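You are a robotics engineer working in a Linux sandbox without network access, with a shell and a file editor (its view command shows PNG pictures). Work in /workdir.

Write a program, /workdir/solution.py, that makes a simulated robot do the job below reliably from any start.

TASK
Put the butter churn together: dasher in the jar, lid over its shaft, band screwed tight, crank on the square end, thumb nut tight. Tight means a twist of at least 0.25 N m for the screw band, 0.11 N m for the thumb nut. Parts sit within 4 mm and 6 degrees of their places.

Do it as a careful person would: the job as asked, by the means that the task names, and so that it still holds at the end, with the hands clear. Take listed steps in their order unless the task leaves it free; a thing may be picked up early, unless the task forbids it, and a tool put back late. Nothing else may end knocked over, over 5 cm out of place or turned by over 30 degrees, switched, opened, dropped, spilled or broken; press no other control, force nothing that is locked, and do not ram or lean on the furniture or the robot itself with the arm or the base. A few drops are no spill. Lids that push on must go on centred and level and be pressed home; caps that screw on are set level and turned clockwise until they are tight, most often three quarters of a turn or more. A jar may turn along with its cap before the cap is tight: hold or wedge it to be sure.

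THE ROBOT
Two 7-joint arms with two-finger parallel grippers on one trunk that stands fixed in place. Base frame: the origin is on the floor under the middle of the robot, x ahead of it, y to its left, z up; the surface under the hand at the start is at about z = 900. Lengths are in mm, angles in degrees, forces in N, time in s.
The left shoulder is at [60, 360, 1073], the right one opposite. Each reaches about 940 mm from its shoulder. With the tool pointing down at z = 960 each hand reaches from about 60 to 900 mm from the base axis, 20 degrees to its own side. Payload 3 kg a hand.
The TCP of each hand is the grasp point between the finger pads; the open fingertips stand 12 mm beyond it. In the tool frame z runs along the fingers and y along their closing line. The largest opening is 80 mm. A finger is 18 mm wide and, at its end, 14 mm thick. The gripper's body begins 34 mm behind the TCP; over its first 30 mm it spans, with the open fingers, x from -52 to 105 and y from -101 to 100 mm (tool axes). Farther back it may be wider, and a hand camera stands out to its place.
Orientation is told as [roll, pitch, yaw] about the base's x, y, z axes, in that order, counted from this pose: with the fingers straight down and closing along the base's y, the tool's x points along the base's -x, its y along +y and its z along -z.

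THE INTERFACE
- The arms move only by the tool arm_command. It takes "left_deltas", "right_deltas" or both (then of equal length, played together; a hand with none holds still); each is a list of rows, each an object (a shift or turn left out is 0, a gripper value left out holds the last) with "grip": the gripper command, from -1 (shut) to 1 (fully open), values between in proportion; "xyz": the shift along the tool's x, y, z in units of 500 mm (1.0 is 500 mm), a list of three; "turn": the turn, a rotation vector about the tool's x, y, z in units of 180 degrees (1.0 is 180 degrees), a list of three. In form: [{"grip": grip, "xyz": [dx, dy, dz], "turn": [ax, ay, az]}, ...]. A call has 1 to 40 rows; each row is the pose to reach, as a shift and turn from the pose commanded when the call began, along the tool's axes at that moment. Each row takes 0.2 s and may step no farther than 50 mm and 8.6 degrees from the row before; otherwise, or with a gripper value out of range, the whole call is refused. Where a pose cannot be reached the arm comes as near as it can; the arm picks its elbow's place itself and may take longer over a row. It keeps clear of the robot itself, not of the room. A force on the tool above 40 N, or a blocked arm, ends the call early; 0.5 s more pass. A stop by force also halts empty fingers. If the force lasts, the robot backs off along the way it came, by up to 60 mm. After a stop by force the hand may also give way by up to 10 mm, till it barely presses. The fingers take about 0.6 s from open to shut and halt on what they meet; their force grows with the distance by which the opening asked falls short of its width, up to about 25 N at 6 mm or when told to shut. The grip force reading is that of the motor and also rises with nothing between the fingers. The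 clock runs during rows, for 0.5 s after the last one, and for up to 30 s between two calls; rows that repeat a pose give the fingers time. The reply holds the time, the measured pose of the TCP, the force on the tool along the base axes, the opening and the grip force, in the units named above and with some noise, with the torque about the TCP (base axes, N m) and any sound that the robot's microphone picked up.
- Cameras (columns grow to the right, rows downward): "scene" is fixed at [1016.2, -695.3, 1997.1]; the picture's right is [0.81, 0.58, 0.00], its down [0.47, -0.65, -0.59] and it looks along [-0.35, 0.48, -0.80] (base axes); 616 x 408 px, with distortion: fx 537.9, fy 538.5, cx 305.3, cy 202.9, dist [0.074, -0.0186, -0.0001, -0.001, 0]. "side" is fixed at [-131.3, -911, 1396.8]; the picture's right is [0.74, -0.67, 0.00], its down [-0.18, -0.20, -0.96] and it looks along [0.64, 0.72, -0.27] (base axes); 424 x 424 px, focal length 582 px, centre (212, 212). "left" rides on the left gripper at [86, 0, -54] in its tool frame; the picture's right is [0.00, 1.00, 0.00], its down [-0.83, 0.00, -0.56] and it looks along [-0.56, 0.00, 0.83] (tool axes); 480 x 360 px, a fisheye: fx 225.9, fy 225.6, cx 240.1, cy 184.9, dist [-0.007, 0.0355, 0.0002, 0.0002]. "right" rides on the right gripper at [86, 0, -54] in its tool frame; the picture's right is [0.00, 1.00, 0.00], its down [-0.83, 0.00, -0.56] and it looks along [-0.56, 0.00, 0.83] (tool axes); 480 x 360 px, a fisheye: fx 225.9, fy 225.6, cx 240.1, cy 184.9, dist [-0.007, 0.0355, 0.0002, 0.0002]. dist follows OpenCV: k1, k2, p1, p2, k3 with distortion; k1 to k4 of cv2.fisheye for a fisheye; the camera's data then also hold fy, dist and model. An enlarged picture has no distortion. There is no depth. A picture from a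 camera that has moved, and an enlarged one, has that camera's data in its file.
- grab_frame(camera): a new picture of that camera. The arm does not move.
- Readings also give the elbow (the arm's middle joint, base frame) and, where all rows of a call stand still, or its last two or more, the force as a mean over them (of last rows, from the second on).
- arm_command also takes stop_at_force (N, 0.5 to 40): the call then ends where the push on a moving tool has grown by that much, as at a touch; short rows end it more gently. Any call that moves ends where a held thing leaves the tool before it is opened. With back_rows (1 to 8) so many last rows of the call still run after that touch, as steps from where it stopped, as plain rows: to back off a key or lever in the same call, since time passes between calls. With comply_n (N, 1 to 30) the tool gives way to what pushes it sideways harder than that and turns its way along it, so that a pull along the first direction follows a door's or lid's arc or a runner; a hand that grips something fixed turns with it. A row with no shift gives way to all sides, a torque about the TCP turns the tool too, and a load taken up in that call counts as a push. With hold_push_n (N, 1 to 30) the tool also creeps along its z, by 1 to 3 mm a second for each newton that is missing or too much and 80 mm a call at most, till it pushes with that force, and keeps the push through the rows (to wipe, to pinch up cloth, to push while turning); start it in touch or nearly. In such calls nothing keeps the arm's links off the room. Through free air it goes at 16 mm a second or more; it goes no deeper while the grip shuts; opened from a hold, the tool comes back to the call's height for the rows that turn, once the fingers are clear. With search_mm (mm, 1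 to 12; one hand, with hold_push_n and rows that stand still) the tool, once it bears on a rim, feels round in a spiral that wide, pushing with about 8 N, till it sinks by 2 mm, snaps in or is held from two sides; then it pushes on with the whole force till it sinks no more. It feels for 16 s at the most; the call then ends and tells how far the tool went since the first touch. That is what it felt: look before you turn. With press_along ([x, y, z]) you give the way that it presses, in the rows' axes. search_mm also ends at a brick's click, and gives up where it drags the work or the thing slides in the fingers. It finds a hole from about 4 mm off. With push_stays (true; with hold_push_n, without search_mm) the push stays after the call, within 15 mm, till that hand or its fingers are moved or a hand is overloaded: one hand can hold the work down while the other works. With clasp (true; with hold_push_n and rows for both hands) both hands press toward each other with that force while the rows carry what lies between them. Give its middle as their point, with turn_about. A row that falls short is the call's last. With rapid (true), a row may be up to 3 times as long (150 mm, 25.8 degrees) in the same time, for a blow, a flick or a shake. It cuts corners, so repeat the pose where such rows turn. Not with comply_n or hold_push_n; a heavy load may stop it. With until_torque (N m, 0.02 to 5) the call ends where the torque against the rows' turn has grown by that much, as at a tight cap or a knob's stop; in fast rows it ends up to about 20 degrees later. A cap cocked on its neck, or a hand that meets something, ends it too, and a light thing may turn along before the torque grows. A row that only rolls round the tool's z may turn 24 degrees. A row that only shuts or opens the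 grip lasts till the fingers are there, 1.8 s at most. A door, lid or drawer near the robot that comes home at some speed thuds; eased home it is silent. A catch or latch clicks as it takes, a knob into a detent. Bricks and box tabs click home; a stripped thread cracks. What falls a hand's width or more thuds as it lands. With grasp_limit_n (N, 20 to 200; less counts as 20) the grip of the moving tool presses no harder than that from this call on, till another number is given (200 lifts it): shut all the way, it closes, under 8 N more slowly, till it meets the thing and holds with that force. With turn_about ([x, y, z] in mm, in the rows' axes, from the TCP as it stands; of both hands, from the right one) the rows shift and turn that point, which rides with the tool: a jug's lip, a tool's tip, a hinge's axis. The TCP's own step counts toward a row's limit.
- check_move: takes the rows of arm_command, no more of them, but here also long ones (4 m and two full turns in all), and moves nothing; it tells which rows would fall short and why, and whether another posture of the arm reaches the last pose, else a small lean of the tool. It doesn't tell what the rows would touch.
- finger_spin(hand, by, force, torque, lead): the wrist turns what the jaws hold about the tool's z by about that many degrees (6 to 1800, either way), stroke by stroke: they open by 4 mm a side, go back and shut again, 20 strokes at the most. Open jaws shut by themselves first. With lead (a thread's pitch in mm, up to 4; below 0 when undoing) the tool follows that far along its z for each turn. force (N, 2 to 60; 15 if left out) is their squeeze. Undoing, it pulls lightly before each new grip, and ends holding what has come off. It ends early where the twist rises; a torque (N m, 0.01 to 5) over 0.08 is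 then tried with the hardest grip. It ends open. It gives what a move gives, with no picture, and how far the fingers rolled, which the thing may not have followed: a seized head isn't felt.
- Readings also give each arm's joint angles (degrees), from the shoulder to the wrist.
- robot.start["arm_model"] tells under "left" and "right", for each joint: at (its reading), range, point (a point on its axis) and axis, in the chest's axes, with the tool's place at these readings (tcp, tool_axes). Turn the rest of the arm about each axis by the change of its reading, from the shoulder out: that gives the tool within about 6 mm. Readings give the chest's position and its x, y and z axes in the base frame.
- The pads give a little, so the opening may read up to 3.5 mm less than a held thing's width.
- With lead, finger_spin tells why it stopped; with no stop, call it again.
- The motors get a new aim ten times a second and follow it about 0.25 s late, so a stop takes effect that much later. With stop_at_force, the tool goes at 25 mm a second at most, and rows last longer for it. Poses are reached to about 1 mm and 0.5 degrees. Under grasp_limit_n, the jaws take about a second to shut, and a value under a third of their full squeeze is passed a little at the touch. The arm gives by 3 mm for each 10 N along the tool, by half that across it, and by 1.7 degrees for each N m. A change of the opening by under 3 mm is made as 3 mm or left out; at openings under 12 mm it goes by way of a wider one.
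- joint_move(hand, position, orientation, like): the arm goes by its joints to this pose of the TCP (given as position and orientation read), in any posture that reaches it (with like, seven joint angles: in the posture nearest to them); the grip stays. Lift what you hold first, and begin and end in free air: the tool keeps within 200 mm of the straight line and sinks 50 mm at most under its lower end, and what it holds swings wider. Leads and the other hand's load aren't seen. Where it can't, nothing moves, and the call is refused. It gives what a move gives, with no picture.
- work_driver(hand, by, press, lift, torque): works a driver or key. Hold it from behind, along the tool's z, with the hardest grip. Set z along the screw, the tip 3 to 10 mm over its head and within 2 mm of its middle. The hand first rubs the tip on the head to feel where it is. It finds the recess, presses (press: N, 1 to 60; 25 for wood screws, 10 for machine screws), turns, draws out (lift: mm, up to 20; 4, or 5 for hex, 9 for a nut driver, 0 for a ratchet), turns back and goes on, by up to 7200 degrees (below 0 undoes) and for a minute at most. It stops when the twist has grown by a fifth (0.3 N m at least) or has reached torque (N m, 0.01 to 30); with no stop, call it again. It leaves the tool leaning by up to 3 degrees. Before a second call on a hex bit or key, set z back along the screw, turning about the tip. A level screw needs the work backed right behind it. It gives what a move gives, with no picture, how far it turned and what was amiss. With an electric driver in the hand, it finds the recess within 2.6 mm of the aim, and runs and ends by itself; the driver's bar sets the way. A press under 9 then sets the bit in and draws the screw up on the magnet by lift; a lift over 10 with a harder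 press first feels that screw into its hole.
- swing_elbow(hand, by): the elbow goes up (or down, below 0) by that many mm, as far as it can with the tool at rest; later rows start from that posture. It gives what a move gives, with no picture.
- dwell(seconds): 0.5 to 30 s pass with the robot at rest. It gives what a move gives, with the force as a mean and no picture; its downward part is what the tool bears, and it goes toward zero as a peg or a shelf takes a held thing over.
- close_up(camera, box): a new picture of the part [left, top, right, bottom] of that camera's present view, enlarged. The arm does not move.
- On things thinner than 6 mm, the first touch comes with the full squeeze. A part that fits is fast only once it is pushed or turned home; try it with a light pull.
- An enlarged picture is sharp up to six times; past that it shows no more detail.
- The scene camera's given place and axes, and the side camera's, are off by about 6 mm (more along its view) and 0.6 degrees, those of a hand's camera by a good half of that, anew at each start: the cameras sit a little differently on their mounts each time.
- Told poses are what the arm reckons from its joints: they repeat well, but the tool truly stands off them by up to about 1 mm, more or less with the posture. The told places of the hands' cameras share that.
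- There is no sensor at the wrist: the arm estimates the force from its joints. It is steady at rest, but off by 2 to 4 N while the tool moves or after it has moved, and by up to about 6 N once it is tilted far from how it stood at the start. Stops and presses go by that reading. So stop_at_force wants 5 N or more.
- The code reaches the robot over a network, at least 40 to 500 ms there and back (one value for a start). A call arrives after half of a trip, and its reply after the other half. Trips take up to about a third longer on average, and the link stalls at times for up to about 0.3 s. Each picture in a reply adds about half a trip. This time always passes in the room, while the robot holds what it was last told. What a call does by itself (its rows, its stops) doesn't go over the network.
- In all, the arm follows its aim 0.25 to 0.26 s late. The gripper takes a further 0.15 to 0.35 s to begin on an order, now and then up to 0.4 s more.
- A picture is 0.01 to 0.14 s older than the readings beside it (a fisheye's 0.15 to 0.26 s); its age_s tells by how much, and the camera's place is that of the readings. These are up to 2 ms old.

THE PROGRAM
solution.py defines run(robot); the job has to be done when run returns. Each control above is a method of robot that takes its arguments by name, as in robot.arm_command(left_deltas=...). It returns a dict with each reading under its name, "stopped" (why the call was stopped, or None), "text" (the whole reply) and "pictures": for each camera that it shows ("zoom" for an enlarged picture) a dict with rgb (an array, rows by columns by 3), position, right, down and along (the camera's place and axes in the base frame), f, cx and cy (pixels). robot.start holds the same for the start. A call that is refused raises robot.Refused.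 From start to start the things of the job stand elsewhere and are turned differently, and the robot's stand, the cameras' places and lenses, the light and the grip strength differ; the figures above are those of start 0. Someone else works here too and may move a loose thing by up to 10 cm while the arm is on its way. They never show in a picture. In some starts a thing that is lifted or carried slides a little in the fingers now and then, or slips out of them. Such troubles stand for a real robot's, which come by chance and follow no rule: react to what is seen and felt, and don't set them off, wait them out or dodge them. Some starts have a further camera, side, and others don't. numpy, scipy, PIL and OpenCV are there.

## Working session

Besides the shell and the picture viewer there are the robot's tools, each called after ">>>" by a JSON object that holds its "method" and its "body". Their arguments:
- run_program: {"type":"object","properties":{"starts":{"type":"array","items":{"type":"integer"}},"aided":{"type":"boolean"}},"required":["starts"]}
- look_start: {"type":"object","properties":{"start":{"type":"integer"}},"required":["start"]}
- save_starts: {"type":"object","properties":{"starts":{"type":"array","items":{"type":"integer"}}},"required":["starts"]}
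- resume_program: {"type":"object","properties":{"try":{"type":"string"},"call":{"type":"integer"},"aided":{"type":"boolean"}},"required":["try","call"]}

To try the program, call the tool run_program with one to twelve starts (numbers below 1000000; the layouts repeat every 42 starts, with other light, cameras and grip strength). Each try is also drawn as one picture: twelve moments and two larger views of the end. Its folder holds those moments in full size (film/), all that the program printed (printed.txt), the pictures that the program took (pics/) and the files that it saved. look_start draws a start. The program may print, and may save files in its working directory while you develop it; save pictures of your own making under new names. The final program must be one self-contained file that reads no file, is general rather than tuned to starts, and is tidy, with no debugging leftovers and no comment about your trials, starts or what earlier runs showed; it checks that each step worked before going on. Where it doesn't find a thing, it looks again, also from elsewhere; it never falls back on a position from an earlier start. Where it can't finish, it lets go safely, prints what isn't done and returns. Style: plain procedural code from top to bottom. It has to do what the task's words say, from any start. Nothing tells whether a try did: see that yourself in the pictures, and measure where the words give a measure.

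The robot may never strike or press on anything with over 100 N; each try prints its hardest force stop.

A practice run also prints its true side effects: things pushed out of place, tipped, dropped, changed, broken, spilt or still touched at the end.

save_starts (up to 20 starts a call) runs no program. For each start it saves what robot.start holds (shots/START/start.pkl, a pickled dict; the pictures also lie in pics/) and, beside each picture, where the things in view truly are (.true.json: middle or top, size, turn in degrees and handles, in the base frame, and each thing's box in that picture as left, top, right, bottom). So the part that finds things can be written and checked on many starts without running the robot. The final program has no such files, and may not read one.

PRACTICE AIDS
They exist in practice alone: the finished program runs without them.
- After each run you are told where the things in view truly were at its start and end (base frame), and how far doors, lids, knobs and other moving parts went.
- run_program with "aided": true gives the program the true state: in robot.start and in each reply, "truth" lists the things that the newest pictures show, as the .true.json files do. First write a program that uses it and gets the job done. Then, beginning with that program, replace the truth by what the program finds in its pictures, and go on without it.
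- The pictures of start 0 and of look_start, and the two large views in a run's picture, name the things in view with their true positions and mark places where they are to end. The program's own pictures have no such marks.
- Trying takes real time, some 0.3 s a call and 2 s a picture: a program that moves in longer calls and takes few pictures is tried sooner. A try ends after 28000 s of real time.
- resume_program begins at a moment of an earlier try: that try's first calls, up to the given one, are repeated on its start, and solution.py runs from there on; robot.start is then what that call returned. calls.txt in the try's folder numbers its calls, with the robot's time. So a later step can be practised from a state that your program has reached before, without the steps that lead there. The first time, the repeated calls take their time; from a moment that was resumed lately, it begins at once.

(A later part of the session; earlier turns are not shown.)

>>> {"method": "run_program", "body": {"starts": [0,2,3,5,8,9,12,15,17,18,25,28], "aided": true}}

```text
start 0: the program ran to its end; ended at 48 s after 39 calls; force stops 0; side effects: none; picture: runs/032_start0/film.png
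truly, at the start (base frame, mm): churn jar middle [662.0, -11.0, 975.0], turned -11.0 degrees; wooden dasher middle [790.0, -9.0, 999.0], turned 105.0 degrees; churn lid middle [673.0, 147.0, 916.0], turned -155.0 degrees; crank middle [711.0, -212.0, 921.0], turned -76.0 degrees; screw band middle [714.0, -316.0, 908.0], turned 101.0 degrees; thumb nut middle [770.0, -102.0, 907.0], turned -138.0 degrees; mesh strainer middle [920.0, -341.0, 1018.0], turned -38.0 degrees; mixing bowl middle [961.0, -374.0, 974.0], turned -90.0 degrees; salt shaker middle [916.0, -494.0, 935.0], turned -90.0 degrees
truly, at the end (base frame, mm): churn jar middle [662.0, -11.0, 975.0], turned -11.0 degrees; wooden dasher middle [790.0, -9.0, 999.0], turned 105.0 degrees; churn lid middle [673.0, 147.0, 916.0], turned -155.0 degrees; crank middle [711.0, -212.0, 921.0], turned -76.0 degrees; screw band middle [714.0, -316.0, 908.0], turned 101.0 degrees; thumb nut middle [770.0, -102.0, 907.0], turned -138.0 degrees; top drawer middle [845.0, 75.0, 778.0], slid to 0.0 (shut 0.0, open 465.0)
truly, parts that move: top drawer slides from 0 (shut) to 465 (open) mm: 0 at the start, 0 to 0 on the way, 0 at the end
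{'stopped': None, 'text': 'left hand would fall short: row 2 (row 2: the arm is stretched; short by 363.0 mm and 0.0 degrees; no clear posture reaches the last pose from here)', 'left hand would fall short': 'row 2 (row 2: the arm is stretched; short by 363.0 mm and 0.0 degrees; no clear posture reaches the last pose from here)', 'pictures': {}}
dict_keys([]) [np.float32(0.9250655), np.float32(0.9279459)]
0 True 2.4 [array([ 16., -18.,   8., 118.,   2.,  79.,  23.]), array([ 12., -18.,  11., 118.,   3.,  79.,  22.])]
1 True 6.9 [array([  7., -31.,  -8., 130.,  -4.,  81.,   1.]), array([  4., -31.,  -5., 130.,  -3.,  81.,  -0.])]
2 True 9.8 [array([  7.,   7., -10.,  90.,   1.,  82.,  -3.]), array([ 4.,  7., -6., 90.,  1., 82., -2.])]
3 True 12.7 [array([19., 14., -1., 82.,  0., 85., 18.]), array([16., 14.,  3., 82., -1., 84., 19.])]
4 True 17.6 [array([   4.,   12.,    3.,   85.,  -16.,   79., -100.]), array([   1.,   12.,    6.,   85.,  -16.,   80., -100.])]
5 True 21.3 [array([  -5.,    9.,    7.,   98.,   -7.,   43., -169.]), array([  -8.,    9.,   11.,   98.,   -8.,   43., -168.])]
6 True 24.2 [array([   8.,   22.,   12.,   80.,  -11.,   49., -166.]), array([   4.,   22.,   17.,   80.,  -14.,   49., -165.])]
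7 True 27.4 [array([   8.,  -16.,   12.,  126.,   -3.,   39., -168.]), array([   2.,  -16.,   17.,  127.,   -0.,   39., -170.])]

start 2: the program ran to its end; ended at 49 s after 39 calls; force stops 0; side effects: none; picture: runs/032_start2/film.png
truly, at the start (base frame, mm): churn jar middle [755.0, 25.0, 975.0], turned -86.0 degrees; wooden dasher middle [769.0, 181.0, 999.0], turned 115.0 degrees; churn lid middle [773.0, 282.0, 916.0], turned 91.0 degrees; crank middle [701.0, -130.0, 921.0], turned 80.0 degrees; screw band middle [796.0, -121.0, 908.0], turned -30.0 degrees; thumb nut middle [907.0, -127.0, 907.0], turned 124.0 degrees
truly, at the end (base frame, mm): churn jar middle [755.0, 25.0, 975.0], turned -86.0 degrees; wooden dasher middle [769.0, 181.0, 999.0], turned 115.0 degrees; churn lid middle [773.0, 282.0, 916.0], turned 91.0 degrees; crank middle [701.0, -130.0, 921.0], turned 80.0 degrees; screw band middle [796.0, -121.0, 908.0], turned -30.0 degrees; thumb nut middle [907.0, -127.0, 907.0], turned 124.0 degrees; measuring cup middle [1020.0, 190.0, 926.0], turned -15.0 degrees; top drawer middle [895.0, 125.0, 778.0], slid to 0.0 (shut 0.0, open 465.0); spoon middle [1010.0, 70.0, 909.0], turned 10.0 degrees
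truly, parts that move: top drawer slides from 0 (shut) to 465 (open) mm: 0 at the start, 0 to 0 on the way, 0 at the end
{'stopped': None, 'text': 'left hand would fall short: row 2 (row 2: the arm is stretched; short by 300.0 mm and 0.0 degrees; no clear posture reaches the last pose from here)', 'left hand would fall short': 'row 2 (row 2: the arm is stretched; short by 300.0 mm and 0.0 degrees; no clear posture reaches the last pose from here)', 'pictures': {}}
dict_keys([]) [np.float32(0.9038145), np.float32(0.89419)]
0 True 2.0 [array([  8., -18.,  15., 118.,   5.,  79.,  22.]), array([ 19., -18.,   6., 118.,   2.,  79.,  24.])]
1 True 6.6 [array([  0., -31.,  -2., 130.,  -1.,  80.,  -2.]), array([ 10., -31., -10., 130.,  -5.,  81.,   2.])]
2 True 9.8 [array([ 0.,  7., -2., 91.,  0., 82., -2.]), array([  9.,   7., -12.,  91.,   2.,  82.,  -3.])]
3 True 12.9 [array([13., 14.,  6., 82., -2., 85., 19.]), array([21., 14., -3., 82.,  1., 85., 18.])]
4 True 17.8 [array([ -2.,  12.,  10.,  85., -17.,  80., -99.]), array([   6.,   12.,    1.,   85.,  -15.,   80., -100.])]
5 True 21.8 [array([ -11.,    9.,   14.,   98.,   -9.,   43., -168.]), array([  -3.,    9.,    6.,   98.,   -7.,   43., -169.])]
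6 True 24.9 [array([   2.,   22.,   20.,   81.,  -16.,   49., -164.]), array([  10.,   22.,    9.,   81.,  -10.,   48., -167.])]
7 True 27.9 [array([  -1.,  -16.,   20.,  127.,    1.,   39., -171.]), array([  10.,  -16.,   10.,  127.,   -4.,   39., -167.])]

start 3: the program ran to its end; ended at 43 s after 39 calls; force stops 0; side effects: none; picture: runs/032_start3/film.png
truly, at the start (base frame, mm): churn jar middle [508.0, 197.0, 975.0], turned -30.0 degrees; wooden dasher middle [586.0, 72.0, 999.0], turned -49.0 degrees; churn lid middle [667.0, -127.0, 916.0], turned 69.0 degrees; crank middle [590.0, -37.0, 921.0], turned 38.0 degrees; screw band middle [541.0, -216.0, 908.0], turned -53.0 degrees; thumb nut middle [667.0, -13.0, 907.0], turned 59.0 degrees; measuring cup middle [820.0, 140.0, 926.0], turned -15.0 degrees; mesh strainer middle [770.0, -341.0, 1018.0], turned -38.0 degrees; sponge middle [800.0, 310.0, 916.0]
truly, at the end (base frame, mm): churn jar middle [508.0, 197.0, 975.0], turned -30.0 degrees; wooden dasher middle [586.0, 72.0, 999.0], turned -49.0 degrees; churn lid middle [667.0, -127.0, 916.0], turned 69.0 degrees; crank middle [590.0, -37.0, 921.0], turned 38.0 degrees; screw band middle [541.0, -216.0, 908.0], turned -53.0 degrees; thumb nut middle [667.0, -13.0, 907.0], turned 59.0 degrees; measuring cup middle [820.0, 140.0, 926.0], turned -15.0 degrees; sponge middle [800.0, 310.0, 916.0]
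truly, parts that move: top drawer slides from 0 (shut) to 465 (open) mm: 0 at the start, 0 to 0 on the way, 0 at the end
{'stopped': None, 'text': 'left hand would fall short: row 2 (row 2: the arm is stretched; short by 466.0 mm and 0.0 degrees; no clear posture reaches the last pose from here)', 'left hand would fall short': 'row 2 (row 2: the arm is stretched; short by 466.0 mm and 0.0 degrees; no clear posture reaches the last pose from here)', 'pictures': {}}
dict_keys([]) [np.float32(0.9156716), np.float32(0.81722796)]
0 True 2.1 [array([ 12., -18.,  11., 118.,   4.,  79.,  22.]), array([ 13., -18.,  11., 118.,   3.,  79.,  23.])]
1 True 5.8 [array([  4., -31.,  -5., 130.,  -3.,  81.,  -0.]), array([  4., -31.,  -6., 130.,  -3.,  81.,   0.])]
2 True 8.5 [array([ 4.,  7., -6., 90.,  1., 82., -2.]), array([ 4.,  7., -7., 91.,  1., 82., -2.])]
3 True 11.1 [array([16., 14.,  3., 82., -1., 85., 19.]), array([16., 13.,  2., 82., -0., 84., 19.])]
4 True 15.6 [array([   1.,   12.,    6.,   85.,  -16.,   80., -100.]), array([   2.,   12.,    6.,   85.,  -16.,   80., -100.])]
5 True 19.0 [array([  -7.,    9.,   10.,   99.,   -8.,   43., -168.]), array([  -7.,    9.,   10.,   98.,   -8.,   43., -168.])]
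6 True 21.8 [array([   4.,   22.,   17.,   81.,  -14.,   48., -165.]), array([   4.,   22.,   17.,   80.,  -14.,   49., -165.])]
7 True 24.5 [array([   2.,  -16.,   17.,  127.,   -0.,   39., -170.]), array([   2.,  -16.,   17.,  127.,   -0.,   39., -170.])]

start 5: the program ran to its end; ended at 37 s after 39 calls; force stops 0; side effects: none; picture: runs/032_start5/film.png
truly, at the start (base frame, mm): churn jar middle [762.0, -71.0, 975.0], turned 131.0 degrees; wooden dasher middle [686.0, 194.0, 999.0], turned 30.0 degrees; churn lid middle [725.0, 82.0, 916.0], turned 102.0 degrees; crank middle [788.0, -281.0, 921.0], turned -90.0 degrees; screw band middle [697.0, -225.0, 908.0], turned 164.0 degrees; thumb nut middle [709.0, -351.0, 907.0], turned 32.0 degrees; mesh strainer middle [920.0, -391.0, 1018.0], turned -38.0 degrees
truly, at the end (base frame, mm): churn jar middle [762.0, -71.0, 975.0], turned 131.0 degrees; wooden dasher middle [686.0, 194.0, 999.0], turned 30.0 degrees; churn lid middle [725.0, 82.0, 916.0], turned 102.0 degrees; crank middle [788.0, -281.0, 921.0], turned -90.0 degrees; screw band middle [697.0, -225.0, 908.0], turned 164.0 degrees; thumb nut middle [709.0, -351.0, 907.0], turned 32.0 degrees; spoon middle [960.0, -30.0, 909.0], turned 10.0 degrees; measuring cup middle [970.0, 90.0, 926.0], turned -15.0 degrees; top drawer middle [845.0, 25.0, 778.0], slid to 0.0 (shut 0.0, open 465.0); mesh strainer middle [920.0, -391.0, 1018.0], turned -38.0 degrees
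truly, parts that move: top drawer slides from 0 (shut) to 465 (open) mm: 0 at the start, 0 to 0 on the way, 0 at the end
{'stopped': None, 'text': 'left hand would fall short: row 2 (row 2: the arm is stretched; short by 464.0 mm and 0.0 degrees; no clear posture reaches the last pose from here)', 'left hand would fall short': 'row 2 (row 2: the arm is stretched; short by 464.0 mm and 0.0 degrees; no clear posture reaches the last pose from here)', 'pictures': {}}
dict_keys([]) [np.float32(0.913238), np.float32(0.865501)]
0 True 1.9 [array([ 16., -18.,   8., 118.,   2.,  79.,  23.]), array([  9., -18.,  14., 118.,   4.,  79.,  22.])]
1 True 4.8 [array([  7., -31.,  -8., 130.,  -4.,  81.,   1.]), array([  1., -31.,  -3., 130.,  -2.,  81.,  -1.])]
2 True 7.0 [array([  7.,   7., -10.,  91.,   1.,  82.,  -3.]), array([ 1.,  7., -3., 91.,  0., 82., -2.])]
3 True 9.2 [array([19., 14., -0., 82.,  0., 84., 18.]), array([14., 14.,  6., 82., -1., 85., 19.])]
4 True 13.1 [array([   4.,   13.,    4.,   85.,  -16.,   80., -100.]), array([ -1.,  12.,   9.,  85., -17.,  80., -99.])]
5 True 16.1 [array([  -5.,    9.,    8.,   98.,   -8.,   43., -168.]), array([ -10.,    9.,   13.,   99.,   -9.,   43., -168.])]
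6 True 18.3 [array([   8.,   22.,   12.,   81.,  -11.,   49., -166.]), array([   2.,   23.,   20.,   80.,  -15.,   49., -165.])]
7 True 20.5 [array([   8.,  -16.,   12.,  127.,   -3.,   39., -168.]), array([  -0.,  -16.,   19.,  126.,    1.,   39., -171.])]

start 8: the program ran to its end; ended at 47 s after 39 calls; force stops 0; side effects: none; picture: runs/032_start8/film.png
truly, at the start (base frame, mm): churn jar middle [649.0, 1.0, 975.0], turned 151.0 degrees; wooden dasher middle [721.0, 129.0, 999.0], turned -111.0 degrees; churn lid middle [591.0, 168.0, 916.0], turned -93.0 degrees; crank middle [738.0, -310.0, 921.0], turned -41.0 degrees; screw band middle [735.0, -184.0, 908.0], turned 174.0 degrees; thumb nut middle [746.0, -63.0, 907.0], turned 12.0 degrees; mesh strainer middle [870.0, -341.0, 1018.0], turned -38.0 degrees
truly, at the end (base frame, mm): churn jar middle [649.0, 1.0, 975.0], turned 151.0 degrees; wooden dasher middle [721.0, 129.0, 999.0], turned -111.0 degrees; churn lid middle [591.0, 168.0, 916.0], turned -93.0 degrees; crank middle [738.0, -310.0, 921.0], turned -41.0 degrees; screw band middle [735.0, -184.0, 908.0], turned 174.0 degrees; thumb nut middle [746.0, -63.0, 907.0], turned 12.0 degrees; measuring cup middle [920.0, 140.0, 926.0], turned -15.0 degrees; top drawer middle [795.0, 75.0, 778.0], slid to 0.0 (shut 0.0, open 465.0); spoon middle [910.0, 20.0, 909.0], turned 10.0 degrees
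truly, parts that move: top drawer slides from 0 (shut) to 465 (open) mm: 0 at the start, 0 to 0 on the way, 0 at the end
{'stopped': None, 'text': 'left hand would fall short: row 2 (row 2: the arm is stretched; short by 471.0 mm and 0.0 degrees; no clear posture reaches the last pose from here)', 'left hand would fall short': 'row 2 (row 2: the arm is stretched; short by 471.0 mm and 0.0 degrees; no clear posture reaches the last pose from here)', 'pictures': {}}
dict_keys([]) [np.float32(0.8744756), np.float32(0.7950953)]
0 True 2.2 [array([ 13., -18.,  10., 118.,   3.,  79.,  23.]), array([ 10., -18.,  14., 118.,   4.,  79.,  22.])]
1 True 6.5 [array([  5., -31.,  -6., 130.,  -3.,  81.,   0.]), array([  2., -31.,  -4., 130.,  -2.,  81.,  -1.])]
2 True 9.5 [array([ 5.,  7., -7., 91.,  1., 82., -2.]), array([ 2.,  7., -4., 90.,  0., 83., -2.])]
3 True 12.4 [array([17., 14.,  2., 82., -1., 84., 19.]), array([14., 14.,  5., 82., -1., 85., 19.])]
4 True 17.2 [array([   2.,   12.,    6.,   85.,  -16.,   80., -100.]), array([ -0.,  12.,   9.,  85., -17.,  80., -99.])]
5 True 20.9 [array([  -7.,    9.,   10.,   99.,   -8.,   43., -168.]), array([ -10.,    9.,   13.,   99.,   -8.,   43., -168.])]
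6 True 23.9 [array([   4.,   22.,   17.,   81.,  -14.,   48., -165.]), array([   2.,   22.,   19.,   81.,  -15.,   49., -165.])]
7 True 26.9 [array([   3.,  -16.,   17.,  126.,   -1.,   39., -170.]), array([   0.,  -16.,   19.,  127.,    1.,   39., -170.])]

start 9: the program ran to its end; ended at 45 s after 39 calls; force stops 0; side effects: none; picture: runs/032_start9/film.png
truly, at the start (base frame, mm): churn jar middle [555.0, 68.0, 975.0], turned 49.0 degrees; wooden dasher middle [644.0, 200.0, 999.0], turned 55.0 degrees; churn lid middle [545.0, 256.0, 916.0], turned -159.0 degrees; crank middle [675.0, 84.0, 921.0], turned 71.0 degrees; screw band middle [597.0, -171.0, 908.0], turned -41.0 degrees; thumb nut middle [578.0, -47.0, 907.0], turned 15.0 degrees; mesh strainer middle [770.0, -241.0, 1018.0], turned -38.0 degrees; measuring cup middle [820.0, 240.0, 926.0], turned -15.0 degrees
truly, at the end (base frame, mm): churn jar middle [555.0, 68.0, 975.0], turned 49.0 degrees; wooden dasher middle [644.0, 200.0, 999.0], turned 55.0 degrees; churn lid middle [545.0, 256.0, 916.0], turned -159.0 degrees; crank middle [675.0, 84.0, 921.0], turned 71.0 degrees; screw band middle [597.0, -171.0, 908.0], turned -41.0 degrees; thumb nut middle [578.0, -47.0, 907.0], turned 15.0 degrees; measuring cup middle [820.0, 240.0, 926.0], turned -15.0 degrees; top drawer middle [695.0, 175.0, 778.0], slid to 0.0 (shut 0.0, open 465.0); spoon middle [810.0, 120.0, 909.0], turned 10.0 degrees
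truly, parts that move: slow cooker dial turns from 0 (shut) to 180 (open) degrees: 0 at the start, 0 to 0 on the way, 0 at the end; top drawer slides from 0 (shut) to 465 (open) mm: 0 at the start, 0 to 0 on the way, 0 at the end
{'stopped': None, 'text': 'left hand would fall short: row 2 (row 2: the arm is stretched; short by 338.0 mm and 0.0 degrees; no clear posture reaches the last pose from here)', 'left hand would fall short': 'row 2 (row 2: the arm is stretched; short by 338.0 mm and 0.0 degrees; no clear posture reaches the last pose from here)', 'pictures': {}}
dict_keys([]) [np.float32(0.91574407), np.float32(0.90146405)]
0 True 2.1 [array([  9., -18.,  14., 118.,   4.,  79.,  22.]), array([ 23., -17.,   2., 118.,   1.,  79.,  25.])]
1 True 6.2 [array([  1., -31.,  -3., 130.,  -2.,  81.,  -1.]), array([ 13., -32., -12., 130.,  -6.,  81.,   3.])]
2 True 9.0 [array([ 2.,  7., -4., 91.,  0., 82., -2.]), array([ 13.,   7., -16.,  91.,   2.,  82.,  -3.])]
3 True 11.8 [array([14., 14.,  5., 82., -1., 84., 19.]), array([24., 14., -6., 82.,  1., 85., 18.])]
4 True 16.4 [array([ -1.,  12.,   9.,  85., -17.,  80., -99.]), array([   8.,   12.,   -2.,   85.,  -14.,   79., -101.])]
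5 True 20.0 [array([ -10.,    9.,   13.,   99.,   -8.,   43., -168.]), array([  -0.,    9.,    3.,   99.,   -6.,   43., -169.])]
6 True 22.8 [array([   2.,   23.,   19.,   80.,  -15.,   50., -165.]), array([  13.,   22.,    5.,   81.,   -8.,   48., -168.])]
7 True 25.6 [array([  -0.,  -16.,   19.,  126.,    0.,   39., -170.]), array([  14.,  -15.,    7.,  127.,   -5.,   39., -166.])]

start 12: the program ran to its end; ended at 43 s after 39 calls; force stops 0; side effects: none; picture: runs/032_start12/film.png
truly, at the start (base frame, mm): churn jar middle [761.0, 63.0, 975.0], turned -3.0 degrees; wooden dasher middle [827.0, 176.0, 999.0], turned -155.0 degrees; churn lid middle [742.0, 276.0, 916.0], turned 126.0 degrees; crank middle [757.0, -97.0, 921.0], turned 14.0 degrees; screw band middle [652.0, -133.0, 908.0], turned 176.0 degrees; thumb nut middle [725.0, -168.0, 907.0], turned -49.0 degrees
truly, at the end (base frame, mm): churn jar middle [761.0, 63.0, 975.0], turned -3.0 degrees; wooden dasher middle [827.0, 176.0, 999.0], turned -155.0 degrees; churn lid middle [742.0, 276.0, 916.0], turned 126.0 degrees; crank middle [757.0, -97.0, 921.0], turned 14.0 degrees; screw band middle [652.0, -133.0, 908.0], turned 176.0 degrees; thumb nut middle [725.0, -168.0, 907.0], turned -49.0 degrees; measuring cup middle [970.0, 140.0, 926.0], turned -15.0 degrees; top drawer middle [845.0, 75.0, 778.0], slid to 0.0 (shut 0.0, open 465.0); spoon middle [960.0, 20.0, 909.0], turned 10.0 degrees; sponge middle [950.0, 310.0, 916.0]
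truly, parts that move: top drawer slides from 0 (shut) to 465 (open) mm: 0 at the start, 0 to 0 on the way, 0 at the end
{'stopped': None, 'text': 'left hand would fall short: row 2 (row 2: the arm is stretched; short by 378.0 mm and 0.0 degrees; no clear posture reaches the last pose from here)', 'left hand would fall short': 'row 2 (row 2: the arm is stretched; short by 378.0 mm and 0.0 degrees; no clear posture reaches the last pose from here)', 'pictures': {}}
dict_keys([]) [np.float32(0.8961949), np.float32(0.8866432)]
0 True 2.2 [array([ 12., -18.,  12., 118.,   4.,  79.,  22.]), array([ 14., -18.,  10., 118.,   3.,  79.,  23.])]
1 True 5.9 [array([  3., -31.,  -5., 130.,  -2.,  81.,  -0.]), array([  6., -31.,  -7., 130.,  -3.,  81.,   0.])]
2 True 8.7 [array([ 3.,  7., -6., 91.,  1., 82., -2.]), array([ 6.,  7., -8., 91.,  1., 82., -2.])]
3 True 11.3 [array([16., 14.,  4., 82., -1., 85., 19.]), array([18., 14.,  1., 82., -1., 85., 19.])]
4 True 15.7 [array([   1.,   12.,    7.,   85.,  -16.,   80., -100.]), array([   3.,   12.,    5.,   85.,  -16.,   80., -100.])]
5 True 19.0 [array([  -8.,    9.,   11.,   99.,   -8.,   43., -168.]), array([  -6.,    9.,    9.,   99.,   -8.,   43., -168.])]
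6 True 21.6 [array([   4.,   22.,   18.,   81.,  -15.,   49., -165.]), array([   5.,   22.,   16.,   80.,  -14.,   49., -165.])]
7 True 24.2 [array([   2.,  -16.,   18.,  126.,   -0.,   39., -170.]), array([   3.,  -16.,   16.,  127.,   -1.,   39., -169.])]

start 15: the program ran to its end; ended at 39 s after 39 calls; force stops 0; side effects: none; picture: runs/032_start15/film.png
truly, at the start (base frame, mm): churn jar middle [636.0, -123.0, 975.0], turned -12.0 degrees; wooden dasher middle [757.0, 49.0, 999.0], turned 60.0 degrees; churn lid middle [662.0, 141.0, 916.0], turned -40.0 degrees; crank middle [624.0, -342.0, 921.0], turned 100.0 degrees; screw band middle [756.0, -120.0, 908.0], turned 166.0 degrees; thumb nut middle [796.0, -247.0, 907.0], turned 130.0 degrees
truly, at the end (base frame, mm): churn jar middle [636.0, -123.0, 975.0], turned -12.0 degrees; wooden dasher middle [757.0, 49.0, 999.0], turned 60.0 degrees; churn lid middle [662.0, 141.0, 916.0], turned -40.0 degrees; crank middle [624.0, -342.0, 921.0], turned 100.0 degrees; screw band middle [756.0, -120.0, 908.0], turned 166.0 degrees; thumb nut middle [796.0, -247.0, 907.0], turned 130.0 degrees; top drawer middle [795.0, -25.0, 778.0], slid to 0.0 (shut 0.0, open 465.0); measuring cup middle [920.0, 40.0, 926.0], turned -15.0 degrees; spoon middle [910.0, -80.0, 909.0], turned 10.0 degrees
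truly, parts that move: top drawer slides from 0 (shut) to 465 (open) mm: 0 at the start, 0 to 0 on the way, 0 at the end
{'stopped': None, 'text': 'left hand would fall short: row 2 (row 2: the arm is stretched; short by 395.0 mm and 0.0 degrees; no clear posture reaches the last pose from here)', 'left hand would fall short': 'row 2 (row 2: the arm is stretched; short by 395.0 mm and 0.0 degrees; no clear posture reaches the last pose from here)', 'pictures': {}}
dict_keys([]) [np.float32(0.93586284), np.float32(0.92370284)]
0 True 1.9 [array([ 20., -17.,   4., 118.,   1.,  79.,  24.]), array([  8., -18.,  15., 118.,   5.,  79.,  22.])]
1 True 5.0 [array([ 11., -31., -11., 130.,  -6.,  81.,   3.]), array([  0., -31.,  -2., 130.,  -1.,  81.,  -2.])]
2 True 7.4 [array([ 11.,   7., -14.,  90.,   2.,  82.,  -3.]), array([ 0.,  7., -2., 90.,  0., 82., -2.])]
3 True 9.7 [array([22., 14., -4., 82.,  1., 85., 18.]), array([13., 14.,  6., 82., -1., 85., 19.])]
4 True 13.8 [array([   7.,   12.,    0.,   85.,  -15.,   80., -101.]), array([ -2.,  12.,  10.,  85., -18.,  80., -99.])]
5 True 17.0 [array([  -2.,    9.,    4.,   99.,   -7.,   43., -169.]), array([ -11.,    9.,   14.,   98.,   -8.,   43., -168.])]
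6 True 19.3 [array([  11.,   22.,    8.,   81.,   -9.,   48., -168.]), array([   2.,   23.,   20.,   80.,  -16.,   49., -164.])]
7 True 21.6 [array([  11.,  -16.,    9.,  127.,   -4.,   39., -167.]), array([  -1.,  -16.,   20.,  127.,    1.,   39., -171.])]

start 17: the program ran to its end; ended at 55 s after 39 calls; force stops 0; side effects: none; picture: runs/032_start17/film.png
truly, at the start (base frame, mm): churn jar middle [586.0, 279.0, 975.0], turned 171.0 degrees; wooden dasher middle [701.0, 246.0, 999.0], turned 33.0 degrees; churn lid middle [593.0, 171.0, 916.0], turned -174.0 degrees; crank middle [669.0, -204.0, 921.0], turned 83.0 degrees; screw band middle [610.0, 13.0, 908.0], turned -180.0 degrees; thumb nut middle [749.0, 43.0, 907.0], turned -38.0 degrees; mesh strainer middle [820.0, -241.0, 1018.0], turned -38.0 degrees; mixing bowl middle [861.0, -274.0, 974.0], turned -90.0 degrees
truly, at the end (base frame, mm): churn jar middle [586.0, 279.0, 975.0], turned 171.0 degrees; wooden dasher middle [701.0, 246.0, 999.0], turned 33.0 degrees; churn lid middle [593.0, 171.0, 916.0], turned -174.0 degrees; crank middle [669.0, -204.0, 921.0], turned 83.0 degrees; screw band middle [610.0, 13.0, 908.0], turned -180.0 degrees; thumb nut middle [749.0, 43.0, 907.0], turned -38.0 degrees; measuring cup middle [870.0, 240.0, 926.0], turned -15.0 degrees; sponge middle [850.0, 410.0, 916.0]; top drawer middle [745.0, 175.0, 778.0], slid to 0.0 (shut 0.0, open 465.0)
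truly, parts that move: slow cooker dial turns from 0 (shut) to 180 (open) degrees: 0 at the start, 0 to 0 on the way, 0 at the end; top drawer slides from 0 (shut) to 465 (open) mm: 0 at the start, 0 to 0 on the way, 0 at the end
{'stopped': None, 'text': 'left hand would fall short: row 2 (row 2: the arm is stretched; short by 351.0 mm and 0.0 degrees; no clear posture reaches the last pose from here)', 'left hand would fall short': 'row 2 (row 2: the arm is stretched; short by 351.0 mm and 0.0 degrees; no clear posture reaches the last pose from here)', 'pictures': {}}
dict_keys([]) [np.float32(0.9228369), np.float32(0.88002795)]
0 True 2.6 [array([ 12., -18.,  12., 118.,   4.,  79.,  22.]), array([ 20., -17.,   5., 118.,   1.,  79.,  24.])]
1 True 8.0 [array([  3., -31.,  -5., 130.,  -2.,  81.,  -1.]), array([ 10., -31., -10., 130.,  -5.,  81.,   2.])]
2 True 11.6 [array([ 3.,  7., -6., 91.,  1., 82., -2.]), array([ 10.,   7., -13.,  90.,   2.,  82.,  -3.])]
3 True 15.2 [array([16., 14.,  3., 82., -1., 85., 19.]), array([22., 14., -4., 82.,  1., 84., 18.])]
4 True 20.6 [array([   1.,   12.,    7.,   85.,  -16.,   80., -100.]), array([   6.,   12.,    1.,   86.,  -15.,   79., -101.])]
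5 True 25.0 [array([  -8.,    9.,   11.,   98.,   -8.,   43., -168.]), array([  -2.,    9.,    5.,   99.,   -7.,   43., -169.])]
6 True 28.6 [array([   4.,   22.,   18.,   81.,  -14.,   49., -165.]), array([  11.,   22.,    8.,   81.,  -10.,   48., -167.])]
7 True 32.1 [array([   2.,  -16.,   18.,  127.,   -0.,   39., -170.]), array([  10.,  -15.,    9.,  126.,   -4.,   39., -167.])]

start 18: the program ran to its end; ended at 38 s after 39 calls; force stops 0; side effects: none; picture: runs/032_start18/film.png
truly, at the start (base frame, mm): churn jar middle [752.0, 45.0, 975.0], turned -178.0 degrees; wooden dasher middle [809.0, 200.0, 999.0], turned -115.0 degrees; churn lid middle [705.0, 208.0, 916.0], turned -40.0 degrees; crank middle [896.0, -177.0, 921.0], turned 71.0 degrees; screw band middle [809.0, -241.0, 908.0], turned 40.0 degrees; thumb nut middle [810.0, -335.0, 907.0], turned 62.0 degrees
truly, at the end (base frame, mm): churn jar middle [752.0, 45.0, 975.0], turned -178.0 degrees; wooden dasher middle [809.0, 200.0, 999.0], turned -115.0 degrees; churn lid middle [705.0, 208.0, 916.0], turned -40.0 degrees; crank middle [896.0, -177.0, 921.0], turned 71.0 degrees; screw band middle [809.0, -241.0, 908.0], turned 40.0 degrees; thumb nut middle [810.0, -335.0, 907.0], turned 62.0 degrees; measuring cup middle [1020.0, 140.0, 926.0], turned -15.0 degrees; top drawer middle [895.0, 75.0, 778.0], slid to 0.0 (shut 0.0, open 465.0); spoon middle [1010.0, 20.0, 909.0], turned 10.0 degrees
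truly, parts that move: top drawer slides from 0 (shut) to 465 (open) mm: 0 at the start, 0 to 0 on the way, 0 at the end
{'stopped': None, 'text': 'left hand would fall short: row 2 (row 2: the arm is stretched; short by 337.0 mm and 0.0 degrees; no clear posture reaches the last pose from here)', 'left hand would fall short': 'row 2 (row 2: the arm is stretched; short by 337.0 mm and 0.0 degrees; no clear posture reaches the last pose from here)', 'pictures': {}}
dict_keys([]) [np.float32(0.8922457), np.float32(0.89040565)]
0 True 1.7 [array([  8., -18.,  15., 118.,   5.,  79.,  22.]), array([ 18., -18.,   7., 118.,   2.,  79.,  24.])]
1 True 4.8 [array([  0., -30.,  -3., 130.,  -1.,  81.,  -2.]), array([  8., -31.,  -9., 130.,  -5.,  81.,   2.])]
2 True 7.0 [array([ 1.,  7., -3., 90.,  0., 82., -2.]), array([  8.,   7., -11.,  90.,   1.,  82.,  -3.])]
3 True 9.3 [array([13., 14.,  6., 82., -2., 85., 19.]), array([20., 14., -2., 82.,  0., 85., 18.])]
4 True 13.5 [array([  -2.,   12.,   10.,   85.,  -17.,   80., -100.]), array([   5.,   12.,    2.,   85.,  -15.,   80., -100.])]
5 True 16.5 [array([ -11.,    9.,   14.,   99.,   -8.,   43., -168.]), array([  -4.,    9.,    7.,   98.,   -7.,   43., -169.])]
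6 True 18.8 [array([   2.,   22.,   20.,   81.,  -16.,   49., -164.]), array([  10.,   22.,   10.,   80.,  -10.,   49., -167.])]
7 True 21.0 [array([  -1.,  -16.,   20.,  127.,    1.,   39., -171.]), array([   9.,  -16.,   11.,  127.,   -4.,   39., -168.])]

start 25: the program ran to its end; ended at 51 s after 39 calls; force stops 0; side effects: none; picture: runs/032_start25/film.png
truly, at the start (base frame, mm): churn jar middle [710.0, 81.0, 975.0], turned -42.0 degrees; wooden dasher middle [793.0, 309.0, 999.0], turned -110.0 degrees; churn lid middle [830.0, 168.0, 916.0], turned 180.0 degrees; crank middle [889.0, 13.0, 921.0], turned -110.0 degrees; screw band middle [752.0, -49.0, 908.0], turned 21.0 degrees; thumb nut middle [820.0, -130.0, 907.0], turned 76.0 degrees
truly, at the end (base frame, mm): churn jar middle [710.0, 81.0, 975.0], turned -42.0 degrees; wooden dasher middle [793.0, 309.0, 999.0], turned -110.0 degrees; churn lid middle [830.0, 168.0, 916.0], turned 180.0 degrees; crank middle [889.0, 13.0, 921.0], turned -110.0 degrees; screw band middle [752.0, -49.0, 908.0], turned 21.0 degrees; thumb nut middle [820.0, -130.0, 907.0], turned 76.0 degrees; measuring cup middle [1020.0, 240.0, 926.0], turned -15.0 degrees; top drawer middle [895.0, 175.0, 778.0], slid to 0.0 (shut 0.0, open 465.0)
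truly, parts that move: top drawer slides from 0 (shut) to 465 (open) mm: 0 at the start, 0 to 0 on the way, 0 at the end
{'stopped': None, 'text': 'left hand would fall short: row 2 (row 2: the arm is stretched; short by 320.0 mm and 0.0 degrees; no clear posture reaches the last pose from here)', 'left hand would fall short': 'row 2 (row 2: the arm is stretched; short by 320.0 mm and 0.0 degrees; no clear posture reaches the last pose from here)', 'pictures': {}}
dict_keys([]) [np.float32(0.93876487), np.float32(0.8921791)]
0 True 2.2 [array([  8., -18.,  15., 118.,   5.,  79.,  21.]), array([ 16., -18.,   8., 118.,   2.,  79.,  23.])]
1 True 6.9 [array([  0., -30.,  -2., 130.,  -1.,  81.,  -2.]), array([  7., -31.,  -8., 130.,  -4.,  81.,   1.])]
2 True 10.1 [array([ 0.,  7., -2., 90.,  0., 82., -2.]), array([  8.,   7., -10.,  91.,   1.,  82.,  -3.])]
3 True 13.3 [array([13., 14.,  6., 82., -2., 85., 19.]), array([19., 14., -1., 82.,  0., 84., 18.])]
4 True 18.3 [array([ -2.,  13.,  10.,  85., -17.,  80., -99.]), array([   4.,   12.,    3.,   85.,  -16.,   80., -100.])]
5 True 22.3 [array([ -11.,    9.,   14.,   99.,   -9.,   43., -168.]), array([  -5.,    9.,    7.,   99.,   -7.,   42., -169.])]
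6 True 25.5 [array([   2.,   22.,   20.,   80.,  -16.,   49., -164.]), array([   9.,   22.,   12.,   80.,  -11.,   49., -166.])]
7 True 28.7 [array([  -1.,  -16.,   20.,  127.,    1.,   39., -171.]), array([   8.,  -16.,   12.,  126.,   -3.,   39., -168.])]

start 28: the program ran to its end; ended at 36 s after 39 calls; force stops 0; side effects: none; picture: runs/032_start28/film.png
truly, at the start (base frame, mm): churn jar middle [663.0, -98.0, 975.0], turned -90.0 degrees; wooden dasher middle [574.0, 4.0, 999.0], turned 0.0 degrees; churn lid middle [679.0, 82.0, 916.0], turned -123.0 degrees; crank middle [757.0, -193.0, 921.0], turned 174.0 degrees; screw band middle [619.0, -290.0, 908.0], turned -25.0 degrees; thumb nut middle [537.0, -138.0, 907.0], turned 111.0 degrees; mesh strainer middle [820.0, -391.0, 1018.0], turned -38.0 degrees; measuring cup middle [870.0, 90.0, 926.0], turned -15.0 degrees; mixing bowl middle [861.0, -424.0, 974.0], turned -90.0 degrees; sponge middle [850.0, 260.0, 916.0]; salt shaker middle [816.0, -544.0, 935.0], turned -90.0 degrees
truly, at the end (base frame, mm): churn jar middle [663.0, -98.0, 975.0], turned -90.0 degrees; wooden dasher middle [574.0, 4.0, 999.0], turned 0.0 degrees; churn lid middle [679.0, 82.0, 916.0], turned -123.0 degrees; crank middle [757.0, -193.0, 921.0], turned 174.0 degrees; screw band middle [619.0, -290.0, 908.0], turned -25.0 degrees; thumb nut middle [537.0, -138.0, 907.0], turned 111.0 degrees; mesh strainer middle [820.0, -391.0, 1018.0], turned -38.0 degrees; spoon middle [860.0, -30.0, 909.0], turned 10.0 degrees; measuring cup middle [870.0, 90.0, 926.0], turned -15.0 degrees; top drawer middle [745.0, 25.0, 778.0], slid to 0.0 (shut 0.0, open 465.0); mixing bowl middle [861.0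, -424.0, 974.0], turned -90.0 degrees
truly, parts that move: top drawer slides from 0 (shut) to 465 (open) mm: 0 at the start, 0 to 0 on the way, 0 at the end
{'stopped': None, 'text': 'left hand would fall short: row 2 (row 2: the arm is stretched; short by 482.0 mm and 0.0 degrees; no clear posture reaches the last pose from here)', 'left hand would fall short': 'row 2 (row 2: the arm is stretched; short by 482.0 mm and 0.0 degrees; no clear posture reaches the last pose from here)', 'pictures': {}}
dict_keys([]) [np.float32(0.92142755), np.float32(0.83573365)]
0 True 2.1 [array([ 17., -18.,   8., 118.,   2.,  79.,  23.]), array([ 11., -18.,  12., 118.,   4.,  79.,  22.])]
1 True 4.8 [array([  8., -31.,  -8., 130.,  -4.,  81.,   1.]), array([  3., -30.,  -5., 130.,  -2.,  81.,  -1.])]
2 True 7.0 [array([  8.,   7., -10.,  90.,   1.,  82.,  -3.]), array([ 3.,  7., -5., 90.,  1., 82., -2.])]
3 True 9.1 [array([19., 14., -1., 82.,  0., 85., 18.]), array([15., 14.,  4., 82., -1., 85., 19.])]
4 True 13.1 [array([   4.,   12.,    3.,   85.,  -16.,   80., -100.]), array([   1.,   12.,    7.,   85.,  -17.,   80., -100.])]
5 True 16.0 [array([  -5.,    9.,    7.,   98.,   -7.,   43., -169.]), array([  -8.,    9.,   11.,   99.,   -8.,   43., -168.])]
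6 True 18.1 [array([   9.,   22.,   11.,   81.,  -11.,   48., -167.]), array([   3.,   22.,   18.,   81.,  -14.,   49., -165.])]
7 True 20.3 [array([   8.,  -16.,   12.,  126.,   -3.,   39., -168.]), array([   1.,  -16.,   18.,  127.,   -0.,   39., -170.])]
```

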